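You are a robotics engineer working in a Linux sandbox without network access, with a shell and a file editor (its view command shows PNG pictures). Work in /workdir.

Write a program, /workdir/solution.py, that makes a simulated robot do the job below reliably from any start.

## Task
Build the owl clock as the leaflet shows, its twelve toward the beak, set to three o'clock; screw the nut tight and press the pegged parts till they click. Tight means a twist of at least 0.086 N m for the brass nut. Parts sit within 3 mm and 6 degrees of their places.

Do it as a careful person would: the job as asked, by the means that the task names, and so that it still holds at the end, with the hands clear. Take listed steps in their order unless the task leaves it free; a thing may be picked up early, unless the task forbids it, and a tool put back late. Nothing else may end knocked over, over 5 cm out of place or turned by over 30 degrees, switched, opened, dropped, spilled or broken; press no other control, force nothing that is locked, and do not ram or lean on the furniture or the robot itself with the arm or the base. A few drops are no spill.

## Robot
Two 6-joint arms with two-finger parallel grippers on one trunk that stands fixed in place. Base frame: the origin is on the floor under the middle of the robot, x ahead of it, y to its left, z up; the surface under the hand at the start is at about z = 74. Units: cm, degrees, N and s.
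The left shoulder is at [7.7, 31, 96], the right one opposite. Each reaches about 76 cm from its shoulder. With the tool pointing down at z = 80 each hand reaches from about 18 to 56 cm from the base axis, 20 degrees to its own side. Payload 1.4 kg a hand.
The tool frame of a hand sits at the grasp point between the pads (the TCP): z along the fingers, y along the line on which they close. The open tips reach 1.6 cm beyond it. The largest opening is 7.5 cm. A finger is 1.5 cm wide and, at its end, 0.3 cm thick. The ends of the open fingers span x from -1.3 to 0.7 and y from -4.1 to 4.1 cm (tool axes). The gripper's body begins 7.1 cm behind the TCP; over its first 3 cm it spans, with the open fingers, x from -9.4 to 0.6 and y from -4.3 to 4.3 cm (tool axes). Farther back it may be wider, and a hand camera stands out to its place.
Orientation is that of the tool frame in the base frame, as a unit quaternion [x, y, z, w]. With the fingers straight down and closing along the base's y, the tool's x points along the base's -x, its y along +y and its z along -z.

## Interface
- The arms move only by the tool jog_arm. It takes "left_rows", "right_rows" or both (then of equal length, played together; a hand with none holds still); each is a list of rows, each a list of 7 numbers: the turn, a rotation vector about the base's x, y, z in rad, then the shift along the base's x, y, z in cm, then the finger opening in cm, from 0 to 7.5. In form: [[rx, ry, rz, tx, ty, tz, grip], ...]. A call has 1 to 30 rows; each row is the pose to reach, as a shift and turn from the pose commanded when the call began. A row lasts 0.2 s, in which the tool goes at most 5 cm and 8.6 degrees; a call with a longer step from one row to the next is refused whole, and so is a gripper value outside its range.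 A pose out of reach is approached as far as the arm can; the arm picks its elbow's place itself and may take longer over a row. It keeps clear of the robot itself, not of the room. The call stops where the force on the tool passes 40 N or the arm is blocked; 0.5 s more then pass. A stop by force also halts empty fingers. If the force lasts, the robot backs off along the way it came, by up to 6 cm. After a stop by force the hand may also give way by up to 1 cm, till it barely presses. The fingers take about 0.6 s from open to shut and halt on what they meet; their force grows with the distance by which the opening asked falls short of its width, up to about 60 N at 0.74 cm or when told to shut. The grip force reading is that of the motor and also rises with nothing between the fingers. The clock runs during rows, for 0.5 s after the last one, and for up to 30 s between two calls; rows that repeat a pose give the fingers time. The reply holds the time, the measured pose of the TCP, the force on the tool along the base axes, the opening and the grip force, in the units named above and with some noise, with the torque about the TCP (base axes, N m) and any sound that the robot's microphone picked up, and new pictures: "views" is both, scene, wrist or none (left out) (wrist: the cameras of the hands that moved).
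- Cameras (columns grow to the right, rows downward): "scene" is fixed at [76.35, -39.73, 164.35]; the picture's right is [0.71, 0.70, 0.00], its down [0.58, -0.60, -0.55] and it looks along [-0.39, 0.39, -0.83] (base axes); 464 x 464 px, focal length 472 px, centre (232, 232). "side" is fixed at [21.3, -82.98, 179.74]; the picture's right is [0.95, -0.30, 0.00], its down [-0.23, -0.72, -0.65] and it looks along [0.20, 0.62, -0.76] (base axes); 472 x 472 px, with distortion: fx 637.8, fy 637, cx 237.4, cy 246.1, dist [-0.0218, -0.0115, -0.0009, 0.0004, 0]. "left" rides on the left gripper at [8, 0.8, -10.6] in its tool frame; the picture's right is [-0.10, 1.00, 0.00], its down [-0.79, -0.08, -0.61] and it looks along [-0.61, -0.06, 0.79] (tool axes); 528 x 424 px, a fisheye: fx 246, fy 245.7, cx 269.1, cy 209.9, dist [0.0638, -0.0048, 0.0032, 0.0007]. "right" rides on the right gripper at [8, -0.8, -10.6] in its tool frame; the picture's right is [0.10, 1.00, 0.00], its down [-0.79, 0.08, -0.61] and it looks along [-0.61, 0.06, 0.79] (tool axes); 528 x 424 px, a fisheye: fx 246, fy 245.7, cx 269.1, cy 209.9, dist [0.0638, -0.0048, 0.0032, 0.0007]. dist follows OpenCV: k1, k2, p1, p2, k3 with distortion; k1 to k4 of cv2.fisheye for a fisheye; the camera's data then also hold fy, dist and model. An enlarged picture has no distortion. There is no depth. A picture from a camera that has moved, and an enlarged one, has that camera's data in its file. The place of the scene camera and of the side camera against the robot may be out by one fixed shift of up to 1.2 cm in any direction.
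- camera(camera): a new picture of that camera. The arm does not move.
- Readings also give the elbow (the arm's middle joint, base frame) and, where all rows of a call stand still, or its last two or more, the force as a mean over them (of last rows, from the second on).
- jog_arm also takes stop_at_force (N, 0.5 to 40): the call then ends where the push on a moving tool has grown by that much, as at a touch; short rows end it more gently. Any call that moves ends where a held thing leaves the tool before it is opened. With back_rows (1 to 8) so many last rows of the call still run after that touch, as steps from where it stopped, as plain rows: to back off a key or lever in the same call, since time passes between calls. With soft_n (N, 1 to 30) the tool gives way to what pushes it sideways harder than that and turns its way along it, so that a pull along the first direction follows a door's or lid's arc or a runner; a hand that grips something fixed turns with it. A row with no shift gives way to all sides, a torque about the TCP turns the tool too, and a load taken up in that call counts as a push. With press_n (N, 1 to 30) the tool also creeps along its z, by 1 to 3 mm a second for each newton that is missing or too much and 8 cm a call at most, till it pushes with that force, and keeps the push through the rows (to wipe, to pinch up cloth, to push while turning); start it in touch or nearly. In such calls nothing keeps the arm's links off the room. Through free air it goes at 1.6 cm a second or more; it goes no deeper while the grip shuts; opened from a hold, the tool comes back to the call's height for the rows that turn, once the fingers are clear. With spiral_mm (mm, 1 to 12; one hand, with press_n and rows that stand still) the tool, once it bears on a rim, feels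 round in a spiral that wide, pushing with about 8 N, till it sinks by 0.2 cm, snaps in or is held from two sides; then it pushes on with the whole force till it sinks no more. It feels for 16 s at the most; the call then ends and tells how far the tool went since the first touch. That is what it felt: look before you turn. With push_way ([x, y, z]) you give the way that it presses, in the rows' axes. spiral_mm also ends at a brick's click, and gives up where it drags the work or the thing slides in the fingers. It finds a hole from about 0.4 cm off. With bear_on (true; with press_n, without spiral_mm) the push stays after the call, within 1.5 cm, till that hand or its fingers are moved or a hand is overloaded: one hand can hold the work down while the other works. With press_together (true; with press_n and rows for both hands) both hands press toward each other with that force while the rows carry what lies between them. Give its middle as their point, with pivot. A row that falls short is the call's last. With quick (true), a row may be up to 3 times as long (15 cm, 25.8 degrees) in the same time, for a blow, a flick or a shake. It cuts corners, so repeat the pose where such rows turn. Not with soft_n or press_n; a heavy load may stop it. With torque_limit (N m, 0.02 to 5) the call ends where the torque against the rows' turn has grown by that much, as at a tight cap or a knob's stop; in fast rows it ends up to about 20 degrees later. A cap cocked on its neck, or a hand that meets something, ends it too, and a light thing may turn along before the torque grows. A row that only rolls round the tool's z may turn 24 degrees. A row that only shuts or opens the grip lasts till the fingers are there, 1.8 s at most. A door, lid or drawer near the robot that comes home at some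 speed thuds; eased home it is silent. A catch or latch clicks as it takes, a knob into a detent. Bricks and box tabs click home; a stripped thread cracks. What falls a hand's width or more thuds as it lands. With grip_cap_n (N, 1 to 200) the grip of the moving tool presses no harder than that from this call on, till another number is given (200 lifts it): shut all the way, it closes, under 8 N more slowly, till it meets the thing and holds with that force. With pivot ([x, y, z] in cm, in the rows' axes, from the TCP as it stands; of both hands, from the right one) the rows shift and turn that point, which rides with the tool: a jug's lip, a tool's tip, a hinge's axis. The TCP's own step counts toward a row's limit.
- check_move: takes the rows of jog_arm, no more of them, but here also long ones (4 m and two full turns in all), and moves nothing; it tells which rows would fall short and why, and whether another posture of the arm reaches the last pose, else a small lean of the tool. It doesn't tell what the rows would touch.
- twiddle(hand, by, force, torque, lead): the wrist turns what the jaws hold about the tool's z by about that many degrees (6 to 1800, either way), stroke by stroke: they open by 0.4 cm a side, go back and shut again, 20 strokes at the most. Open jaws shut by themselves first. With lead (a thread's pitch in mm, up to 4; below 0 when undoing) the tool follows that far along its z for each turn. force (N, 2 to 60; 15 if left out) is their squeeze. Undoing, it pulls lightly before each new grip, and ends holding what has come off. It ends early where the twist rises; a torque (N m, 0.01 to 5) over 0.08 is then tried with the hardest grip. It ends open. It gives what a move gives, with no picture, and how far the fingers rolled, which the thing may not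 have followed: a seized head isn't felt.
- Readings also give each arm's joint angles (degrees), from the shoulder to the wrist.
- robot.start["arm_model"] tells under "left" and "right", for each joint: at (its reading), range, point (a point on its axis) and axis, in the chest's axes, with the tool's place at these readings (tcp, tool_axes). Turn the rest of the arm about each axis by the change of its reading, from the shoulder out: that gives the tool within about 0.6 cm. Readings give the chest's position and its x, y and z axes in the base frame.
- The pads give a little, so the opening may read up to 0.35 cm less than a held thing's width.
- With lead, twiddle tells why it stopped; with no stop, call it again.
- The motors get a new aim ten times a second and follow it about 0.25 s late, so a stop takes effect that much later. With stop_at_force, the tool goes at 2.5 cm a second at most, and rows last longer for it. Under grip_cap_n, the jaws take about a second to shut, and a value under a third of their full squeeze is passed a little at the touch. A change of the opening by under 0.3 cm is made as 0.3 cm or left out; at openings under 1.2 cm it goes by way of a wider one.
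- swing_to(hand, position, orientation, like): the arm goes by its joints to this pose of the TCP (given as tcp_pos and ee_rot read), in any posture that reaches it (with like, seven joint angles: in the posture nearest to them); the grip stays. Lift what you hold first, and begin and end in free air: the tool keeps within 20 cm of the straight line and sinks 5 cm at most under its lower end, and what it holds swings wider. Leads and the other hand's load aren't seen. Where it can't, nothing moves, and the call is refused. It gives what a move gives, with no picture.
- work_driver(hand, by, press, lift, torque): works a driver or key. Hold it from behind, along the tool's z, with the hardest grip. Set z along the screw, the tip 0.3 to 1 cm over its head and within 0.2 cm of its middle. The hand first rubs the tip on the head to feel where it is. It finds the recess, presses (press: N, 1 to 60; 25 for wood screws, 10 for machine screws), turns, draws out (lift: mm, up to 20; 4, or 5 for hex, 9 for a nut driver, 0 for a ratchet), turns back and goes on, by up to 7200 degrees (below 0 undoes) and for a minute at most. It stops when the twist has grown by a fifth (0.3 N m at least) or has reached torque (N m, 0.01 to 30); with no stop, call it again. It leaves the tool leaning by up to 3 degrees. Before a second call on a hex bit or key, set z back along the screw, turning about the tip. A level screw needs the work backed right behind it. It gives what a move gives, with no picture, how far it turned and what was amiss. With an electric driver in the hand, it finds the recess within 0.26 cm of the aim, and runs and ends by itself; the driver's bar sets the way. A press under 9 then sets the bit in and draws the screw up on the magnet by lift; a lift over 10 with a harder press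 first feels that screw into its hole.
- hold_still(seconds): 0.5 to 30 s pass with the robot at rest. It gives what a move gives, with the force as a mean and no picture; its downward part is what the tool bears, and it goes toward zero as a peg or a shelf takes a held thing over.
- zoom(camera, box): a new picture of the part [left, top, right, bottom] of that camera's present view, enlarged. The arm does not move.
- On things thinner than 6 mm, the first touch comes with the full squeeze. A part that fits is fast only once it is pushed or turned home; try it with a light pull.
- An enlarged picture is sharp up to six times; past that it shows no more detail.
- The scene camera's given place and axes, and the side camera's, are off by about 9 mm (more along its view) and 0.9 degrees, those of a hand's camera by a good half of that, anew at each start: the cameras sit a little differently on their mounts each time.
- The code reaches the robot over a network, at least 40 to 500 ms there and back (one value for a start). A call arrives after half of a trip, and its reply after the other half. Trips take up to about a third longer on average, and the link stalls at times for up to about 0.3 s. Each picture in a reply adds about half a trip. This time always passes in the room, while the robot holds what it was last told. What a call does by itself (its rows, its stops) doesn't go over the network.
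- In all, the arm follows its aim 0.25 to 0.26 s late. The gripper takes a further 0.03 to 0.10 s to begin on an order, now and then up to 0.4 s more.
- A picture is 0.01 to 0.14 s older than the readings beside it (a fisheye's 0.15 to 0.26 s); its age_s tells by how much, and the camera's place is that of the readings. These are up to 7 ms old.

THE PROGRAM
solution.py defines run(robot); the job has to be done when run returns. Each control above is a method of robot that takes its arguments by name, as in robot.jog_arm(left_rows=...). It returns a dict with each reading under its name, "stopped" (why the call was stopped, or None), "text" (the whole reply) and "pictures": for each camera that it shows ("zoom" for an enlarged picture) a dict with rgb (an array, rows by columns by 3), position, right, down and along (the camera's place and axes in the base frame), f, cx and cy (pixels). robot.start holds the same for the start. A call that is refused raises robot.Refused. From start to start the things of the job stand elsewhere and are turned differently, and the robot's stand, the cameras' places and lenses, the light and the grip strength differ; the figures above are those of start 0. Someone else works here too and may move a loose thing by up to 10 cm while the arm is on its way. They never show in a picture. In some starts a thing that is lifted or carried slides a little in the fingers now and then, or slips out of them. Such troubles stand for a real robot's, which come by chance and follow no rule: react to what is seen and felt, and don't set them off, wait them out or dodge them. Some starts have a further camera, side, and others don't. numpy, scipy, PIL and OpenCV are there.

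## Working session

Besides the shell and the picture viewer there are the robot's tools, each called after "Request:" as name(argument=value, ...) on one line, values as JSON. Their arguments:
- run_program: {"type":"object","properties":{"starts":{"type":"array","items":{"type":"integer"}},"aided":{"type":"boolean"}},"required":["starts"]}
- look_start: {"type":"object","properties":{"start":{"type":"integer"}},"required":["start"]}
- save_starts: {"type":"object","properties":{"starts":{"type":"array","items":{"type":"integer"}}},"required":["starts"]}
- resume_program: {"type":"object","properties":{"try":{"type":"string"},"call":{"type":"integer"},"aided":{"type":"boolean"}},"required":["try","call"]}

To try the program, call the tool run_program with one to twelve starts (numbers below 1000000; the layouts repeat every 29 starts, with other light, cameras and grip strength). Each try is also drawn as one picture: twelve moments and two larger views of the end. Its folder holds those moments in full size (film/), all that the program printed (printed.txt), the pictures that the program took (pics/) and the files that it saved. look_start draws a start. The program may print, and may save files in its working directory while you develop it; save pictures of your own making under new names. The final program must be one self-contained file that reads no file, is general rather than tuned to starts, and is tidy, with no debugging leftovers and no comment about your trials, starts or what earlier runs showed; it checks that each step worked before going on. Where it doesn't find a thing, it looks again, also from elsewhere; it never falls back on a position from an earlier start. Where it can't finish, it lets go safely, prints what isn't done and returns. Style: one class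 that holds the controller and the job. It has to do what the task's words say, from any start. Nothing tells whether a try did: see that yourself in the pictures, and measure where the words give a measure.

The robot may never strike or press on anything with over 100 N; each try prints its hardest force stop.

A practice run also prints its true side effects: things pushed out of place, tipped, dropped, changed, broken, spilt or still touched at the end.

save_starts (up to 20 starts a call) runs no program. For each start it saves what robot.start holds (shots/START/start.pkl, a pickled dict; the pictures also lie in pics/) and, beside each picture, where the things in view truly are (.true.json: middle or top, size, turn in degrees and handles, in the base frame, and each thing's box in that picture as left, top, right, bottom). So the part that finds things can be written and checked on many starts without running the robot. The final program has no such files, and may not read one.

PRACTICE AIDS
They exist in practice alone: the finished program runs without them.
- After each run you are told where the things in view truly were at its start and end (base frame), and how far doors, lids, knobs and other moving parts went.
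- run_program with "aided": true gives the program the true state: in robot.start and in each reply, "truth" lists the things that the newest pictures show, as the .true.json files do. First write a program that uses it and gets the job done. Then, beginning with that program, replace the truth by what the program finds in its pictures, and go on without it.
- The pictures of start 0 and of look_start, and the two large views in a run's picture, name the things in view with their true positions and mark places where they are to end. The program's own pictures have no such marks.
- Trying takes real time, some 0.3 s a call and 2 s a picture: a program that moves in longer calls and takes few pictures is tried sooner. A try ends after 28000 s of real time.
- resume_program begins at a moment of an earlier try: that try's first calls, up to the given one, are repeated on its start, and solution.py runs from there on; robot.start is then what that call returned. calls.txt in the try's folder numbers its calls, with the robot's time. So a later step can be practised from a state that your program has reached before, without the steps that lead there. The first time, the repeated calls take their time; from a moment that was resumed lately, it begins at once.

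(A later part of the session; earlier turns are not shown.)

```bash
cd /workdir && cat src/c_pictures.py src/c_task.py
```

```text
# ------------------------------------------------------------------ pictures

TINTS = dict(
    blue=lambda r, g, b: (b - r) / (r + b + 300) * 4,
    warm=lambda r, g, b: (r - b) / (r + b + 20) * 2,
    brass=lambda r, g, b: (g - b) / (g + b + 20) * 2,
    red=lambda r, g, b: (r - g) / (r + g + 20) * 2,
    navy=lambda r, g, b: -np.log(r + g + 40) * 1.5,
    dark=lambda r, g, b: -np.log(np.maximum(np.maximum(r, g), b) + 20),
    light=lambda r, g, b: np.log(np.maximum(np.maximum(r, g), b) + 20),
    any=lambda r, g, b: np.log(r + g + b + 60),
    white=lambda r, g, b: np.log(np.minimum(np.minimum(r, g), b) + 20) * 2)


def tone(tint, colours):
    """A measure that is higher on a solid of this tint than beside it; 'any' may also be lower."""
    return TINTS[tint](*np.moveaxis(colours, -1, 0))


def contrast(tint, within, beside):
    return np.abs(within - beside) if tint == 'any' else within - beside


def fisheye_radius(picture, angle):
    return angle * np.polyval([*picture['dist'][::-1], 1], angle ** 2)


def project(picture, points):
    """The pixels at which points, given in the camera's frame, show."""
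    focal = [picture['f'], picture.get('fy', picture['f'])]
    if picture.get('model') == 'fisheye':
        aside = np.linalg.norm(points[..., :2], axis=-1, keepdims=True) + 1e-9
        plane = points[..., :2] / aside * fisheye_radius(picture, np.arctan2(aside, points[..., 2:]))
    else:
        plane = points[..., :2] / np.maximum(points[..., 2:], 1e-3)
    return plane * focal + [picture['cx'], picture['cy']]


def rays(picture, pixels):
    """The directions in which pixels look, in the camera's frame."""
    plane = (pixels - np.array([picture['cx'], picture['cy']])) / [picture['f'], picture.get('fy', picture['f'])]
    aside = np.linalg.norm(plane, axis=-1, keepdims=True) + 1e-9
    if picture.get('model') == 'fisheye':
        angles = np.linspace(0, 1.7, 400)
        angle = np.interp(aside, fisheye_radius(picture, angles), angles)
    else:
        angle = np.arctan(aside)
    return np.concatenate([plane / aside * np.sin(angle), np.cos(angle)], -1)


def sample(image, pixels):
    pixels = (pixels - .5).astype('f4')
    return cv2.remap(image, pixels[..., 0], pixels[..., 1], cv2.INTER_LINEAR, borderMode=cv2.BORDER_REPLICATE)


def inside(picture, points, border=4):
    pixels = project(picture, points)
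    size = np.array(picture['rgb'].shape[1::-1])
    ahead = points[..., 2] > .3 * np.linalg.norm(points, axis=-1)
    return ahead & (pixels > border).all(-1) & (pixels < size - border).all(-1)


def hidden_by(body, eye, points, margin, also_behind=False):
    """Which lines of sight from the eye to the points pass through a solid grown by the margin."""
    length = np.linalg.norm(points - eye, axis=1)
    way = (points - eye) / length[:, None]
    near = np.linalg.norm(np.cross(way, body.middle - eye), axis=1) < body.radius + 2 * max(margin, 0)
    hidden = np.zeros(len(points), bool)
    if near.any():
        rate = way[near] @ body.planes[:, :3].T
        depth = (margin - body.planes[:, 3] - body.planes[:, :3] @ eye) / np.where(np.abs(rate) < 1e-9, 1e-9, rate)
        enter, leave = np.where(rate < 0, depth, 0).max(1), np.where(rate >= 0, depth, 1e9).min(1)
        hidden[near] = (enter < leave) & (also_behind | (enter < length[near] - 2.5 * max(margin, 0) - .02))
    return hidden


def subset(record, keep):
    return Record(**{name: values[keep] for name, values in vars(record).items()})


def visible_edges(picture, model, T, screens=()):
    """The edge points of a model at T that show past the screens (model, pose, margin).

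    All poses are given in the camera's frame.
    """
    eye = inverse(T)[:3, 3]
    parts = []
    for index, body in enumerate(model):
        if body.tint is None:
            continue
        lower, upper = (((eye - body.points) * normal).sum(1) > 0 for normal in (body.lower, body.upper))
        top = (body.upper[:, 2] > .999) & upper
        recess = body.lines in ('hole', 'waist')
        if body.lines == 'waist':
            shows = top & lower | (body.lower[:, 2] < -.999) & ~lower & ~upper
        else:
            shows = lower != upper if body.lines == 'outline' else top
        keep = np.flatnonzero(shows)
        for other in model:
            if other is not body and other.opaque and len(keep):
                merges = other.tint == body.tint and not recess
                margin = -.02 if recess or other.tint is None else .08
                keep = keep[~hidden_by(other, eye, body.points[keep], margin, merges)]
        outward = (body.lower + body.upper)[keep]
        outward[top[keep] | recess, 2] = 0
        parts.append((body.points[keep], body.along[keep], unit(outward) * (-1 if recess else 1),
                      np.full(len(keep), index)))
    edges = Record(**dict(zip(('points', 'along', 'outward', 'body'), map(np.concatenate, zip(*parts)))))
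    keep = inside(picture, apply(T, edges.points))
    for screen, place, margin in screens:
        back = inverse(place)
        points = apply(back @ T, edges.points)
        for body in screen:
            if body.opaque:
                keep &= ~hidden_by(body, back[:3, 3], points, margin)
    return subset(edges, keep)


def edge_normals(picture, edges, T):
    """The pixels of edge points, and the directions along and out of the edge in the picture."""
    pixels = project(picture, apply(T, edges.points))
    along = unit(project(picture, apply(T, edges.points + .01 * edges.along)) - pixels)
    outward = project(picture, apply(T, edges.points + .01 * edges.outward)) - pixels
    normal = along[:, ::-1] * [1, -1]
    return pixels, along, normal * np.where((outward * normal).sum(1) < 0, -1, 1)[:, None]


def find_edges(picture, model, edges, T, reach):
    """Seeks each edge point across its edge, up to reach pixels: its pixel, normal and clearness."""
    pixels, along, normal = edge_normals(picture, edges, T)
    pad = 8
    offsets = np.arange(-2 * reach - pad, 2 * reach + pad + 1) / 2
    lines = pixels[:, None] + offsets[None, :, None] * normal[:, None]
    colours = sum(sample(picture['smooth'], lines + k * along[:, None]) for k in (-1, 0, 1)) / 3
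    drop = np.zeros((len(pixels), len(offsets) - 2 * pad))
    for index in np.unique(edges.body):
        own, tint = edges.body == index, model[index].tint
        tones = tone(tint, colours[own])
        drop[own] = contrast(tint, tones[:, pad - 3:-pad - 3], tones[:, pad + 3:-pad + 3])
    best = (drop * np.exp(-.5 * (offsets[pad:-pad] / (.9 * reach)) ** 2)).argmax(1)
    row = np.arange(len(pixels))
    clearness = np.clip(drop[row, best] / .12 - 1, 0, 1)
    change = unit(colours[row, best + pad + 4] - colours[row, best + pad - 4])
    slope = np.maximum((np.gradient(colours, axis=1) * change[:, None]).sum(2), 0) ** 2
    shift = offsets[best + pad]
    for _ in range(3):
        weight = slope * np.exp(-.5 * ((offsets - shift[:, None]) / 1.3) ** 2)
        shift = (weight * offsets).sum(1) / (weight.sum(1) + 1e-9)
    return pixels + shift[:, None] * normal, normal, clearness


def fit_edges(picture, model, guess, spread, screens=(), start=None, reaches=(10, 6, 4, 3)):
    """Fits a model's pose to a picture; spread is the covariance of the step from the guess.

    Returns the pose, the step, what the picture alone tells of it (information and evidence),
    and the share of the edge points that lie on an edge.
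    """
    prior = np.linalg.inv(spread)
    step = np.zeros(6) if start is None else step_between(guess, start)
    for reach in reaches:
        T = nudge(guess, step)
        edges = visible_edges(picture, model, T, screens)
        if len(edges.body) < 8:
            return Record(pose=T, step=step, score=0., count=0, edges=edges, good=np.zeros(len(edges.body), bool))
        found, normal, clearness = find_edges(picture, model, edges, T, reach)
        misses = [((project(picture, apply(nudge(guess, step + change), edges.points)) - found) * normal).sum(1)
                  for change in np.vstack([np.zeros(6), 1e-4 * np.eye(6)])]
        miss, slope = misses[0], (np.array(misses[1:]) - misses[0]).T / 1e-4
        noise = np.hypot(.4, .012 * picture['f'] / np.linalg.norm(apply(T, edges.points), axis=1))
        change = np.zeros(6)
        for blur in np.geomspace(.7 * reach, max(.3, reach / 7), 6):
            scale = np.maximum(blur, 1.3 * noise)
            weight = clearness / (1 + ((miss + slope @ change) / scale) ** 2) ** 2
            weight = weight * min(1., 40 / max(weight.sum(), 1e-9)) / (noise * scale / 1.3)
            information = slope.T @ (slope * weight[:, None])
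            change = -np.linalg.solve(information + prior, slope.T @ (weight * miss) + prior @ step)
        step = step + change
    good = (np.abs(miss + slope @ change) < 2.4 * noise) & (clearness > .5)
    return Record(pose=nudge(guess, step), step=step, information=information, evidence=(information + prior) @ step,
                  score=good.mean(), count=good.sum(), edges=edges, good=good)


def search_plane(picture, model, guess, span, turns=(0.,), screens=()):
    """The pose, shifted by up to span in the guess's own plane and turned, whose edges stand out most."""
    size = picture['f'] / np.linalg.norm(guess[:3, 3])
    pitch = max(span / 14, 1 / size)
    gap = max(1.3, pitch * size)
    blurred = cv2.GaussianBlur(picture['smooth'], (0, 0), gap / 2)
    tones = {tint: tone(tint, blurred) for tint in {body.tint for body in model} - {None}}
    line = np.arange(-span, span + pitch / 2, pitch)
    shifts = np.array([(x, y, 0) for x in line for y in line])
    middle = flat(*middle_of(model))
    best = -1., guess
    for turn in turns:
        T = guess @ middle @ flat(yaw=turn) @ inverse(middle)
        edges = visible_edges(picture, model, T, screens)
        edges = subset(edges, slice(None, None, 1 + len(edges.body) // 120))
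        if len(edges.body) < 8:
            continue
        normal = gap * edge_normals(picture, edges, T)[2]
        pixels = project(picture, apply(T, edges.points) + (shifts @ guess[:3, :3].T)[:, None])
        merit = np.zeros(len(shifts))
        for index in np.unique(edges.body):
            own, tint = edges.body == index, model[index].tint
            drop = contrast(tint, *(sample(tones[tint], pixels[:, own] + side * normal[own]) for side in (-1, 1)))
            merit += np.clip(drop / .3, -.7, 1).sum(1) / len(own)
        if merit.max() > best[0]:
            best = merit.max(), pose(guess[:3, :3] @ shifts[merit.argmax()]) @ T
    return best[1]


# ------------------------------------------------------------------ the table seen from above

MAP_CELL, MAP_CORNER, MAP_SHAPE = .2, np.array([0, -75]), (475, 825)
MAP_POINTS = np.dstack([*(np.indices(MAP_SHAPE) * MAP_CELL + MAP_CORNER[:, None, None]), np.full(MAP_SHAPE, TABLE + .5)])
# Each part's colour, and the area in square cm that it takes up in a slanting view.
LOOKS = dict(wing=('navy', 27), foot=('warm', 12), beak=('warm', 8.5), eye=('white', 20), pupil=('dark', 6.2),
             movement=('dark', 33), face=('warm', 135), nut=('warm', 5.4), hour=('dark', 5.2), minute=('warm', 6.4),
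             cap=('warm', 2.2))


def map_cells(points):
    cells = np.round((points[..., :2] - MAP_CORNER) / MAP_CELL).astype(int)
    return np.clip(cells, 0, np.array(MAP_SHAPE) - 1)


def grown(mask, width):
    size = 2 * int(round(width / MAP_CELL)) + 1
    return cv2.dilate(mask, cv2.getStructuringElement(cv2.MORPH_ELLIPSE, (size, size)))


def covered(picture, screens):
    """The pixels that the screens take up."""
    mask = np.zeros(picture['rgb'].shape[:2], 'u1')
    for model, place, _ in screens:
        for body in model:
            points = apply(place, np.vstack([body.points, body.corners]))
            points = points[points[:, 2] > .5]
            if len(points) > 2:
                cv2.fillConvexPoly(mask, cv2.convexHull(project(picture, points).astype('i4')), 255)
    return cv2.dilate(mask, np.ones((7, 7)))


def top_view(picture, camera, screens):
    """Maps of where the picture shows bare table and each colour of the things, past the screens."""
    points = apply(inverse(camera), MAP_POINTS)
    pixels = project(picture, points)
    shown = inside(picture, points) & (sample(covered(picture, screens), pixels) == 0)
    shown &= np.linalg.norm(points, axis=2) < 64
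    colours = sample(picture['smooth'], pixels) + 5
    grey = shown & (np.ptp(colours, axis=2) < .3 * colours.max(2)) & (np.abs(MAP_POINTS[..., 0] - 48) < 20)
    table = usual = np.median(colours[grey], axis=0) if grey.any() else np.full(3, 150.)
    for limit in (.25, .15, .1):
        ratio = colours / table
        bare = (shown & (np.abs(ratio.mean(2) - 1) < limit) & (np.ptp(ratio, axis=2) < .1)).astype('f4')[::5, ::5, None]
        total = cv2.GaussianBlur(np.dstack([colours[::5, ::5] * bare, bare]), (0, 0), 4) + 1e-3 * np.r_[usual, 1]
        table = cv2.resize(total[..., :3] / total[..., 3:], MAP_SHAPE[::-1])
    r, g, b = np.moveaxis(colours / table - 1, -1, 0)
    masks = dict(shown=shown, bare=(np.abs(g) < .2) & (np.abs(r - b) < .13), blue=(b - r > .35) & (g > -.33),
                 navy=(b - r > .14) & (g < -.33), dark=(g < -.36) & (np.abs(r - b) < .14),
                 white=np.minimum(r, b) > .21, warm=r - b > .2)
    return {name: (mask & shown).astype('u1') for name, mask in masks.items()}


def find_board(view):
    """The level pose at which the board's outline covers most blue and least bare table, or None."""
    gain = (view['blue'].astype('f4') - view['bare'])[::2, ::2]
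    best = 120 / (2 * MAP_CELL) ** 2, None
    for yaw in np.arange(0, 360, 4) * DEG:
        outline = np.zeros((105, 105), 'f4')
        for plate in MODELS['board'][:4]:
            corners = apply(flat(yaw=yaw), plate.corners)[:, 1::-1] / (2 * MAP_CELL) + 52.5
            cv2.fillConvexPoly(outline, cv2.convexHull(corners.astype('i4')), 1.)
        _, merit, _, (column, row) = cv2.minMaxLoc(cv2.filter2D(gain, -1, outline, borderType=cv2.BORDER_CONSTANT))
        if merit > best[0]:
            best = merit, flat(*MAP_POINTS[2 * row, 2 * column, :2], TABLE, yaw)
    return best[1]


def find_blobs(view, ground):
    """Patches of one colour with ground all round: the middle of each and the kinds that it may be."""
    blobs = []
    for colour in ('navy', 'dark', 'white', 'warm'):
        closed = cv2.morphologyEx(view[colour], cv2.MORPH_CLOSE, np.ones((3, 3)))
        for contour in cv2.findContours(closed, cv2.RETR_LIST, cv2.CHAIN_APPROX_NONE)[0]:
            area = (len(contour) / 2 - cv2.contourArea(contour, True)) * MAP_CELL ** 2
            kinds = [kind for kind, (own, usual) in LOOKS.items() if own == colour and .55 < area / usual < 1.7]
            if not kinds:
                continue
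            low, high = np.maximum(contour.min(0)[0] - 8, 0), contour.max(0)[0] + 9
            window = slice(low[1], high[1]), slice(low[0], high[0])
            patch = cv2.drawContours(np.zeros_like(ground[window]), [contour - low], 0, 1, cv2.FILLED)
            ring = grown(patch, 1.4) > grown(patch, .7)
            shown = view['shown'][window][ring]
            if shown.mean() > .6 and ground[window][ring].sum() > .7 * shown.sum():
                blobs.append(Record(middle=MAP_POINTS[window][patch > 0].mean(0), kinds=kinds, area=area))
    return blobs


# ------------------------------------------------------------------ grasps and places

def grasp_table(kind):
    """Ways to hold a part: the point between the pads, the fingers' heading, the width, the
    heights between which the pads bear, and a cost."""
    def ways(x, y, headings, width, low, high, cost=0.):
        return [Record(x=x, y=y, heading=h * DEG, width=width, low=low, high=high, cost=cost) for h in headings]

    any_way = range(0, 360, 15)
    if kind == 'wing':
        return ways(0, 0, (90, 270), 3.53, .17, .9)
    if kind == 'foot':
        return ways(0, -.35, (0, 180), 2.88, .17, .85) + ways(0, -1.05, (90, 270), 3.66, .17, .85, 1)
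    if kind == 'beak':
        return (ways(0, -.53, (0, 180), 2.81, .2, 1.2, .3) + ways(-.22, .24, (64.3, 244.3), 2.49, .2, 1.2)
                + ways(.22, .24, (115.7, 295.7), 2.49, .2, 1.2))
    if kind == 'movement':
        return ways(0, 0, (90, 270), 5.1, .8, 1.6) + ways(0, 0, any_way, .99, 1.75, 2.7, 3)
    if kind == 'face':
        return [way for h in any_way for side in (-90, 90)
                for way in ways(5.8 * np.cos(h * DEG), 5.8 * np.sin(h * DEG), [h + side], .6, .58, 1.3)]
    if kind in ('hour', 'minute'):
        return [way for h in any_way for across in [abs(np.cos(h * DEG))]
                for way in (ways(0, 0, [h], 1.57, .17, .75, across) if across < .6 else ways(0, 0, [h], 1.57, .36, .75, 3))]
    width, high = dict(eye=(5.2, .9), pupil=(2.39, .95), nut=(2.4, .75), cap=(1.29, .75))[kind]
    return ways(0, 0, any_way, width, .17, high)


def tool_on_part(way, lean):
    """The tool's pose in the part's frame, with the pads' bearing patch centred on the grasp point."""
    profile = np.array([[.796, 0, -1.222], [.779, 0, 1.47], [-.292, 0, 1.508], [-1.378, 0, .272]])
    ahead, _, up = apply(upright(0, 0, 0, lean=lean), profile).T
    tip = up.argmin()
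    level = up[tip] + .6 * (way.high - way.low)
    middle = (np.interp(level, up[tip::-1], ahead[tip::-1]) + np.interp(level, up[tip:], ahead[tip:])) / 2
    return flat(way.x, way.y, way.low, way.heading) @ upright(-middle, 0, -up[tip], lean=lean)


LEANS = np.array([0, 8, 16, 24, 32, 39, 45]) * DEG
GRASPS = {kind: [Record(**vars(way), lean=lean, tool=tool_on_part(way, lean))
                 for way in grasp_table(kind) for lean in LEANS] for kind in MODELS if kind != 'board'}


def touch_table(x, y, z, gap):
    """Ways to set the fingertips on a point of a part."""
    ways = [Record(x=x, y=y, heading=heading * DEG, width=gap, low=z, high=z) for heading in range(0, 360, 15)]
    return [Record(**vars(way), lean=lean, tool=tool_on_part(way, lean)) for way in ways for lean in LEANS]


def step(kind, x, y, z, top, yaw=0.):
    """A part's place on the board, the height of the peg or shaft over which it has to pass, how
    far off it may land, and whether it clicks home."""
    return Record(kind=kind, place=flat(x, y, z, yaw), top=top, part=None, clicks=kind not in ('eye', 'face', 'nut'),
                  slack=dict(movement=.2, face=.25, nut=.2, minute=.09, cap=.09).get(kind, .11))


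def leaflet_steps():
    return [step('wing', 8.8, .7, 1.2, 2.1), step('wing', -8.8, .7, 1.2, 2.1),
            step('foot', 3.4, -8.1, 1.2, 2.1), step('foot', -3.4, -8.1, 1.2, 2.1),
            step('beak', 0, 8.3, 1.2, 2.1),
            step('eye', 3.6, 11.5, 1.2, 2.9), step('eye', -3.6, 11.5, 1.2, 2.9),
            step('pupil', 3.6, 11.5, 2.1, 2.9), step('pupil', -3.6, 11.5, 2.1, 2.9),
            step('movement', 0, 0, 1.2, 1.83), step('face', 0, 0, 2.8, 6.4), step('nut', 0, 0, 3.2, 6.4),
            step('hour', 0, 0, 4.1, 6.4, -90 * DEG), step('minute', 0, 0, 4.95, 6.4), step('cap', 0, 0, 5.8, 6.4)]


# For a press from above: the height of a part's top, and the opening that straddles its peg or shaft.
TOPS = dict(wing=(.9, 1.2), foot=(.9, 1.), beak=(1.2, 0.), eye=(.9, 2.), pupil=(1.37, 0.), movement=(1.6, 2.4),
            hour=(.8, .8), minute=(.8, .7), cap=(1.1, 0.))
```

```bash
cd /workdir && cat src/d_controller.py
```

```text
# ------------------------------------------------------------------ the controller and the job

# An arm's errors: of its base, joint zeros, sag, backlash, the tool's seat, and a rest that wanders.
BASE, ZERO, SAG, BACKLASH, SEAT, WANDER = (slice(6 * k, 6 * k + 6) for k in range(6))
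ARM_SPREAD = np.r_[.7, .7, .9, np.array([.8, 1.2, .8, 1, 1, 1, 2, 2, 1.5, .01, .05, .08, .3, .3, .01,
                                         .15, .1, .06, .1, .12, .06]) * DEG,
                   .3, .3, .3, np.array([.5, .5, 4, .05, .05, .06, .1, .08, .08]) * DEG]
ARM_USUAL = np.r_[np.zeros(15), np.array([.4, .3, 0, -.2, -.1, 0, -.03, -.13, -.02]) * DEG, np.zeros(12)]
FRICTION = np.array([.5, 1.3, 1.1, .8, .75, .75]) * DEG
STIFFNESS = np.array([80, 80, 80, 10, 10, 10])
WAYS, RUN_UP, EASE = np.array([1, 1, 1, -1, 1, 1]), 3 * DEG, FRICTION * [.4, .6, .6, .6, .4, .6]
FINGER_POINTS = np.unique((np.vstack([body.points for body in gripper_model(0)[2:]]) / .35).round(), axis=0,
                          return_index=True)[1]
FINGER_POINTS = np.vstack([body.points for body in gripper_model(0)[2:]])[FINGER_POINTS]
FINGER_POINTS = FINGER_POINTS[FINGER_POINTS[:, 2] > -5]
REGRASP_COST = 3.
HOVER = .5
HELD_SPREAD = np.array([.04, .03, .04, .6 * DEG, 1.5 * DEG, 1.5 * DEG])
SLID_SPREAD = np.array([.3, .06, .3, 1.5 * DEG, 8 * DEG, 3 * DEG])
OFFSETS = np.array(list(itertools.product(np.linspace(-.36, .36, 25), repeat=2)))
CARRY_GRIP, FIRM_GRIP = 30, 55


class OwlClockBuilder:
    """Finds the parts, carries each to its place on the board and makes it fast."""

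    def __init__(self, robot):
        self.robot = robot
        self.reply = robot.start
        self.state = np.tile(ARM_USUAL, 2)
        self.spread = np.diag(np.tile(ARM_SPREAD, 2) ** 2)
        self.arms = [self.describe_arm(index, hand) for index, hand in enumerate(HANDS)]
        self.things = []
        self.board = None
        self.steps = leaflet_steps()
        self.working = self.arms[0]
        self.sounds = []
        self.lost_at = None
        self.known_table = np.zeros((0, 2))

    # -------------------------------------------------------------- where the arms are

    def describe_arm(self, index, hand):
        start = self.robot.start
        model = start['arm_model'][hand]
        chest = np.subtract(start[hand + '_tcp_pos'], model['tcp'])
        shoulder = chest + [*model['point'][0][:2], model['point'][1][2]]
        q = self.joint_angles(hand, model['at'])
        limits = np.sort([self.joint_angles(hand, ends) for ends in np.transpose(model['range'])], axis=0)
        tool = forward(shoulder, q)
        mount = inverse(tool) @ self.camera_reading(start['pictures'][hand])
        return Record(hand=hand, shoulder=shoulder, limits=limits,
                      errors=np.arange(36) + 36 * index, q=q, aim=tool, anchored=False, pull=np.zeros(6),
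                      friction=np.array([FRICTION, -FRICTION]), given_mount=mount, mount=mount,
                      gap=start[hand + '_finger_gap'], grip=7.5, holds=None, approaches=0)

    @staticmethod
    def joint_angles(hand, readings):
        """The six joint angles, those of the mirrored right arm counted like the left arm's."""
        q = np.array(readings)[[0, 1, 3, 4, 5, 6]] * DEG
        return q if hand == 'left' else q * [-1, 1, 1, 1, -1, -1] + [0, 0, 0, 0, np.pi, 0]

    @staticmethod
    def camera_reading(picture):
        axes = np.array([picture['right'], picture['down'], picture['along']]).T
        return pose(picture['position'], Rotation.from_matrix(axes).as_matrix())

    @staticmethod
    def bending(errors, q, pull):
        """By how much the joints truly differ from their readings, while the motors pull the ways given."""
        pitch = np.cumsum(q[..., 1:4], -1) - [0, ELBOW_BEND, 0]
        load = np.zeros(q.shape)
        load[..., 3:0:-1] = np.cumsum((np.sin(pitch) * [7.5, 5, 1.4])[..., ::-1], -1)
        load[..., 4] = .6 * np.cos(q[..., 4]) * np.cos(pitch[..., 2])
        return errors[ZERO] + errors[SAG] * load + errors[BACKLASH] * pull + errors[WANDER]

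    def tool(self, arm, state=None, q=None):
        """Where the fingers truly are, or would be at the readings q."""
        errors = (self.state if state is None else state)[arm.errors]
        q = arm.q if q is None else q
        chain = forward((0, 0, 0), q + self.bending(errors, q, arm.pull))
        return nudge(nudge(pose(arm.shoulder), errors[BASE]) @ chain, errors[SEAT])

    def camera(self, arm, state=None):
        return self.tool(arm, state) @ arm.mount

    def solve(self, arm, T, pull=0.):
        """The readings at which the fingers truly are at T (one pose or many), and the reach to spare."""
        errors = self.state[arm.errors]
        base, seat = nudge(pose(arm.shoulder), errors[BASE]), nudge(np.eye(4), errors[SEAT])
        bent, spare = backward(np.zeros(3), inverse(base) @ T @ inverse(seat))
        return bent - self.bending(errors, bent, pull), spare

    def joints_for(self, arm, T, pull=0.):
        return self.solve(arm, T, pull)[0]

    def room(self, arm, T):
        """How freely the arm reaches T (one pose or many): 1 or more is ample, below 0 is not at all."""
        q, spare = self.solve(arm, T)
        to_limits = np.minimum(q - arm.limits[0], arm.limits[1] - q).min(-1)
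        return np.minimum((spare - .3) / 3, (to_limits - 3 * DEG) / (12 * DEG))

    def note_joints(self, arm, q):
        keep = np.exp(-np.abs(q - arm.q).sum() / (40 * DEG))
        wander = arm.errors[WANDER]
        self.state[wander] *= keep
        self.spread[wander] *= keep
        self.spread[:, wander] *= keep
        self.spread[wander, wander] += (1 - keep ** 2) * ARM_SPREAD[WANDER] ** 2
        arm.q = q
        arm.pull = np.tanh((backward(arm.shoulder, arm.aim)[0] - q) / (.15 * DEG))

    def note(self, reply):
        """Takes in the readings of a reply; the TCP's place sharpens the rounded joint angles."""
        self.reply = reply
        self.sounds += [line for line in reply['text'].splitlines() if line.startswith('heard')]
        for arm in self.arms:
            q = self.joint_angles(arm.hand, reply[arm.hand + '_joint angles'])
            places = np.array([forward(arm.shoulder, q + change)[:3, 3]
                               for change in np.vstack([np.zeros(6), 1e-4 * np.eye(6)])])
            slope = (places[1:] - places[0]).T / 1e-4
            miss = reply[arm.hand + '_tcp_pos'] - places[0]
            self.note_joints(arm, q + slope.T @ np.linalg.solve(slope @ slope.T + 100 * np.eye(3), miss))
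            arm.gap = reply[arm.hand + '_finger_gap']
        return reply

    # -------------------------------------------------------------- moving

    def play(self, arm, aims, **options):
        """Commands the poses one a row, with rows put in where a step is too long."""
        rows = []
        for before, aim in zip([arm.aim] + aims, aims):
            step = step_between(before, aim)
            count = int(max(np.linalg.norm(step[:3]) / 4.8, np.linalg.norm(step[3:]) / (8.3 * DEG))) + 1
            rows += [nudge(before, step * k / count) for k in range(1, count + 1)]
        for first in range(0, len(rows), 30):
            batch = rows[first:first + 30]
            numbers = [[*turn_of(aim @ inverse(arm.aim)), *(aim - arm.aim)[:3, 3], arm.grip] for aim in batch]
            reply = self.robot.jog_arm(**{arm.hand + '_rows': np.array(numbers).tolist()}, **options)
            arm.aim = batch[-1]
            self.note(reply)
            if reply['stopped'] or 'out of reach' in reply['text']:
                self.lose_aim(arm)
                break
        if arm.holds and arm.gap < arm.holds.width - .35:
            raise InterruptedError(f'the {arm.holds.kind} has left the fingers')
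        return reply

    def lose_aim(self, arm):
        """After a call that chose its own end, the commanded pose is known only roughly."""
        arm.aim, arm.anchored = forward(arm.shoulder, arm.q), False

    def anchor(self, arm):
        """In free air, makes the commanded pose known again by commanding the present one."""
        if arm.anchored:
            return
        here = forward(arm.shoulder, arm.q)
        try:
            reply = self.robot.swing_to(hand=arm.hand, position=here[:3, 3].tolist(),
                                        orientation=Rotation.from_matrix(here[:3, :3]).as_quat().tolist(),
                                        like=list(self.reply[arm.hand + '_joint angles']))
        except self.robot.Refused:
            return
        arm.aim, arm.anchored = here, not reply['stopped']
        self.note(reply)

    def glide(self, arm, path, speed=3.5, crawl=.3, hold=0, **options):
        """Follows a path of joint angles smoothly, each motor leading by its joint's friction."""
        path = np.array([arm.q, *np.clip(path, arm.limits[0] + 2.5 * DEG, arm.limits[1] - 2.5 * DEG)])
        places = np.array([forward(arm.shoulder, q)[:3, 3] for q in path])
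        lengths = np.maximum(np.linalg.norm(np.diff(places, axis=0), axis=1),
                             np.linalg.norm(np.diff(path, axis=0), axis=1) / (2.5 * DEG))
        marks = np.r_[0, np.cumsum(lengths + 1e-6)]
        left, pace, ticks = 0., crawl, []
        while left < marks[-1]:
            ticks.append(marks[-1] - left)
            left += min(pace, speed, 1.2 + np.sqrt(1.2 * (marks[-1] - left)))
            pace *= 1.6
        lead = backward(arm.shoulder, arm.aim)[0] - arm.q
        rest, aims = arm.q, []
        for tick in ticks[::-1]:
            q = np.array([np.interp(tick, marks, column) for column in path.T])
            moving = np.abs(q - rest) > .08 * DEG
            lead = np.where(moving, np.where(q > rest, *arm.friction), lead + rest - q)
            rest = np.where(moving, q, rest)
            aims.append(forward(arm.shoulder, q + lead))
            lead = lead + q - rest
        return self.play(arm, aims + aims[-1:] * hold, **options)

    def line(self, arm, start, end):
        """Joint angles along the straight line between two true poses."""
        step = step_between(start, end)
        count = int(max(np.linalg.norm(step[:3]) / 2, np.linalg.norm(step[3:]) / (8 * DEG))) + 1
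        return [self.joints_for(arm, nudge(start, step * k / count)) for k in range(1, count + 1)]

    def set_grip(self, arm, opening, **options):
        arm.grip = float(np.clip(opening, 0, 7.5))
        return self.play(arm, [arm.aim], **options)

    # -------------------------------------------------------------- where the things are

    def add_thing(self, kind, place, on=None):
        thing = Record(kind=kind, model=MODELS[kind], slots=len(self.state) + np.arange(3),
                       on=None, z=TABLE, taken=None, in_hand=None, width=0., done=False)
        self.state = np.r_[self.state, np.zeros(3)]
        self.spread = np.pad(self.spread, (0, 3))
        self.things.append(thing)
        self.put(thing, place, on)
        return thing

    def put(self, thing, place, on=None, spread=1.):
        """Takes the thing to lie level at this place, known to spread cm, on the table or on a thing."""
        local = place if on is None else inverse(self.place(on)) @ place
        thing.on, thing.z = on, local[2, 3]
        self.state[thing.slots] = local[0, 3], local[1, 3], yaw_of(local)
        self.spread[thing.slots] = self.spread[:, thing.slots] = 0
        self.loosen(thing, spread)

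    def loosen(self, thing, spread):
        turn = 1e-3 if thing.kind in ROUND else spread / (8 if thing.kind == 'board' else 3)
        self.spread[thing.slots, thing.slots] += np.array([spread, spread, turn]) ** 2

    def place(self, thing, state=None):
        for arm in self.arms:
            if arm.holds is thing:
                return self.tool(arm, state=state) @ thing.in_hand
        x, y, yaw = (self.state if state is None else state)[thing.slots]
        local = flat(x, y, thing.z, yaw)
        return local if thing.on is None else self.place(thing.on, state) @ local

    def snap(self, arm, points=None):
        """A picture by the hand's camera, enlarged on the world points if some are given."""
        if points is None:
            picture = self.robot.camera(camera=arm.hand)['pictures'][arm.hand]
        else:
            lens = self.robot.start['pictures'][arm.hand]
            size = np.array(lens['rgb'].shape[1::-1])
            pixels = np.clip(project(lens, apply(inverse(self.camera(arm)), points)), 0, size)
            half = np.clip(np.ptp(pixels, axis=0).max() / 2, 64, 150)
            middle = np.clip((pixels.max(0) + pixels.min(0)) / 2, half + 1, size - half - 1)
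            corners = [int(v) for v in np.r_[middle - half, middle + half]]
            picture = self.robot.zoom(camera=arm.hand, box=corners)['pictures']['zoom']
        self.note_joints(arm, backward(arm.shoulder, self.camera_reading(picture) @ inverse(arm.given_mount))[0])
        return dict(picture, smooth=cv2.GaussianBlur(picture['rgb'].astype('f4'), (0, 0), .7))

    def bounds(self, thing, margin):
        """World points round a thing, that far outside it."""
        corners = np.vstack([body.corners for body in thing.model])
        return apply(self.place(thing), (corners[:, None] + margin * np.c_[circle(1, 8), np.zeros(8)]).reshape(-1, 3))

    def hand_screens(self, arm):
        """The hand and what it holds, with poses in its camera's frame."""
        hand = inverse(arm.mount)
        held = [(arm.holds.model, hand @ arm.holds.in_hand, .12)] if arm.holds else []
        return [(gripper_model(arm.gap), hand, .1), (GRIPPER_BODY, hand, .3)] + held

    def screens(self, arm, seen):
        """What may hide a thing from the arm's camera, with poses in the camera's frame."""
        back = inverse(self.camera(arm))
        near = [thing for thing in self.lying(seen) if thing is not self.board
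                and np.linalg.norm((self.place(thing) - self.place(seen))[:2, 3]) < 25]
        return (self.hand_screens(arm)[:2 if seen is arm.holds else 3]
                + [(thing.model, back @ self.place(thing), .4 if thing.kind == 'face' and not seen.on else .12)
                   for thing in near])

    @staticmethod
    def fit_floor(thing, T):
        """The covariance that the faults of a model leave in a fit at T, however sharp the picture."""
        large = thing.kind == 'board'
        depth = np.r_[inverse(T)[:3, 3], 0, 0, 0] * (.001 if large else .006)
        return np.outer(depth, depth) + np.diag(np.r_[[.012] * 3, [(.06 if large else .6) * DEG] * 3] ** 2)

    def measure(self, arm, picture, thing, span=0., near=None):
        """Fits a lying thing in a picture and, if the fit is good, updates the filter with it.

        The thing is sought up to span from where it is thought to be, or from the pose near.
        """
        guess = inverse(self.camera(arm)) @ self.place(thing)
        slots, below = arm.errors, thing
        while below:
            slots, below = np.r_[slots, below.slots], below.on
        slope = np.zeros((6, len(self.state)))
        for slot in slots:
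            state = self.state.copy()
            state[slot] += 1e-4
            slope[:, slot] = step_between(guess, inverse(self.camera(arm, state)) @ self.place(thing, state)) / 1e-4
        large, floor, screens = thing.kind == 'board', self.fit_floor(thing, guess), self.screens(arm, thing)
        start = guess if near is None else inverse(self.camera(arm)) @ near
        if span:
            turns = [0.] if thing.kind in ROUND else np.arange(-2, 3) * (1.5 if large else 6) * DEG
            start = search_plane(picture, thing.model, start, span, turns, screens)
        leeway = .3 + span + np.linalg.norm((start - guess)[:3, 3])
        loose = slope @ self.spread @ slope.T + floor
        loose += np.diag([leeway, leeway, .02, .001, .001, 1e-3 if thing.kind in ROUND else .1 + leeway / 8]) ** 2
        reaches = (16, 10, 6, 4, 3) if np.sqrt(loose[2, 2]) > .3 or not (large or span) else (10, 6, 4, 3)
        fit = fit_edges(picture, thing.model, guess, loose, screens, start, reaches)
        if fit.score < .5 or fit.count < (60 if large else 14):
            return None
        for _ in range(2):
            expected = slope @ self.spread @ slope.T + floor
            weights = np.linalg.inv(expected)
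            narrowed = np.linalg.inv(fit.information + weights)
            step = narrowed @ fit.evidence
            fit.surprise = step @ weights @ step + (step - fit.step) @ fit.information @ (step - fit.step)
            if fit.surprise < 30:
                break
            log('  surprise', thing.kind, fit.surprise, fit.step / UNITS)
            self.loosen(thing, leeway)
        else:
            return None
        gain = self.spread @ slope.T @ weights
        self.state += gain @ step
        self.spread -= gain @ (expected - narrowed) @ gain.T
        self.spread = (self.spread + self.spread.T) / 2
        return fit

    def measure_held(self, arm, picture):
        """Fits the held part in a picture: as it was taken, or else as it has slid since."""
        part = arm.holds
        guess = inverse(arm.mount) @ part.taken
        to_part = np.kron(np.eye(2), part.taken[:3, :3].T)
        floor, screens = self.fit_floor(part, guess), self.screens(arm, part)
        for spread in (HELD_SPREAD, SLID_SPREAD):
            freedom = to_part @ np.diag(spread ** 2) @ to_part.T + floor / 2
            if part.kind in ROUND:
                freedom[5] = freedom[:, 5] = [0, 0, 0, 0, 0, 1e-8]
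            starts = [part.in_hand] if spread is HELD_SPREAD else [
                pose((x, 0, z), (0, tilt * DEG, 0)) @ part.taken
                for x in (-.4, 0, .4) for z in (0, .4) for tilt in (-10, 0, 10)]
            fit = max((fit_edges(picture, part.model, guess, freedom + floor, screens, inverse(arm.mount) @ start,
                                 (16, 10, 6, 4, 3)) for start in starts), key=lambda fit: fit.score)
            if fit.score < .5 or fit.count < 14:
                continue
            weights = np.linalg.inv(freedom + floor)
            if fit.step @ weights @ fit.step < 25:
                part.in_hand = nudge(part.taken, freedom @ weights @ fit.step)
                if spread is SLID_SPREAD:
                    log('SLID', part.kind, step_between(inverse(part.taken), inverse(part.in_hand)) / UNITS, fit.score)
                    part.taken = part.in_hand
                return fit
        return None

    def calibrate_camera(self, arm):
        """Finds how the camera sits on the hand from pictures of the fingers."""
        given = inverse(arm.given_mount)
        spread = np.diag([.5, .5, .5, .007, .007, .007]) ** 2
        information, evidence, start = np.linalg.inv(spread), np.zeros(6), None
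        for opening in (7.5, 4.5, 2):
            self.set_grip(arm, opening)
            model = gripper_model(arm.gap)
            picture = self.snap(arm, None if start is None else apply(self.tool(arm), stack(circle(arm.gap / 2 + 2), 0)))
            fit = fit_edges(picture, model, given, spread, [(GRIPPER_BODY, given, .5)], start,
                            (25, 16, 10, 6, 4, 3) if start is None else (10, 6, 4, 3))
            if fit.score > .5:
                information, evidence = information + fit.information, evidence + fit.evidence
                start = nudge(given, np.linalg.solve(information, evidence))
                arm.mount = inverse(start)
        self.set_grip(arm, 7.5)
```

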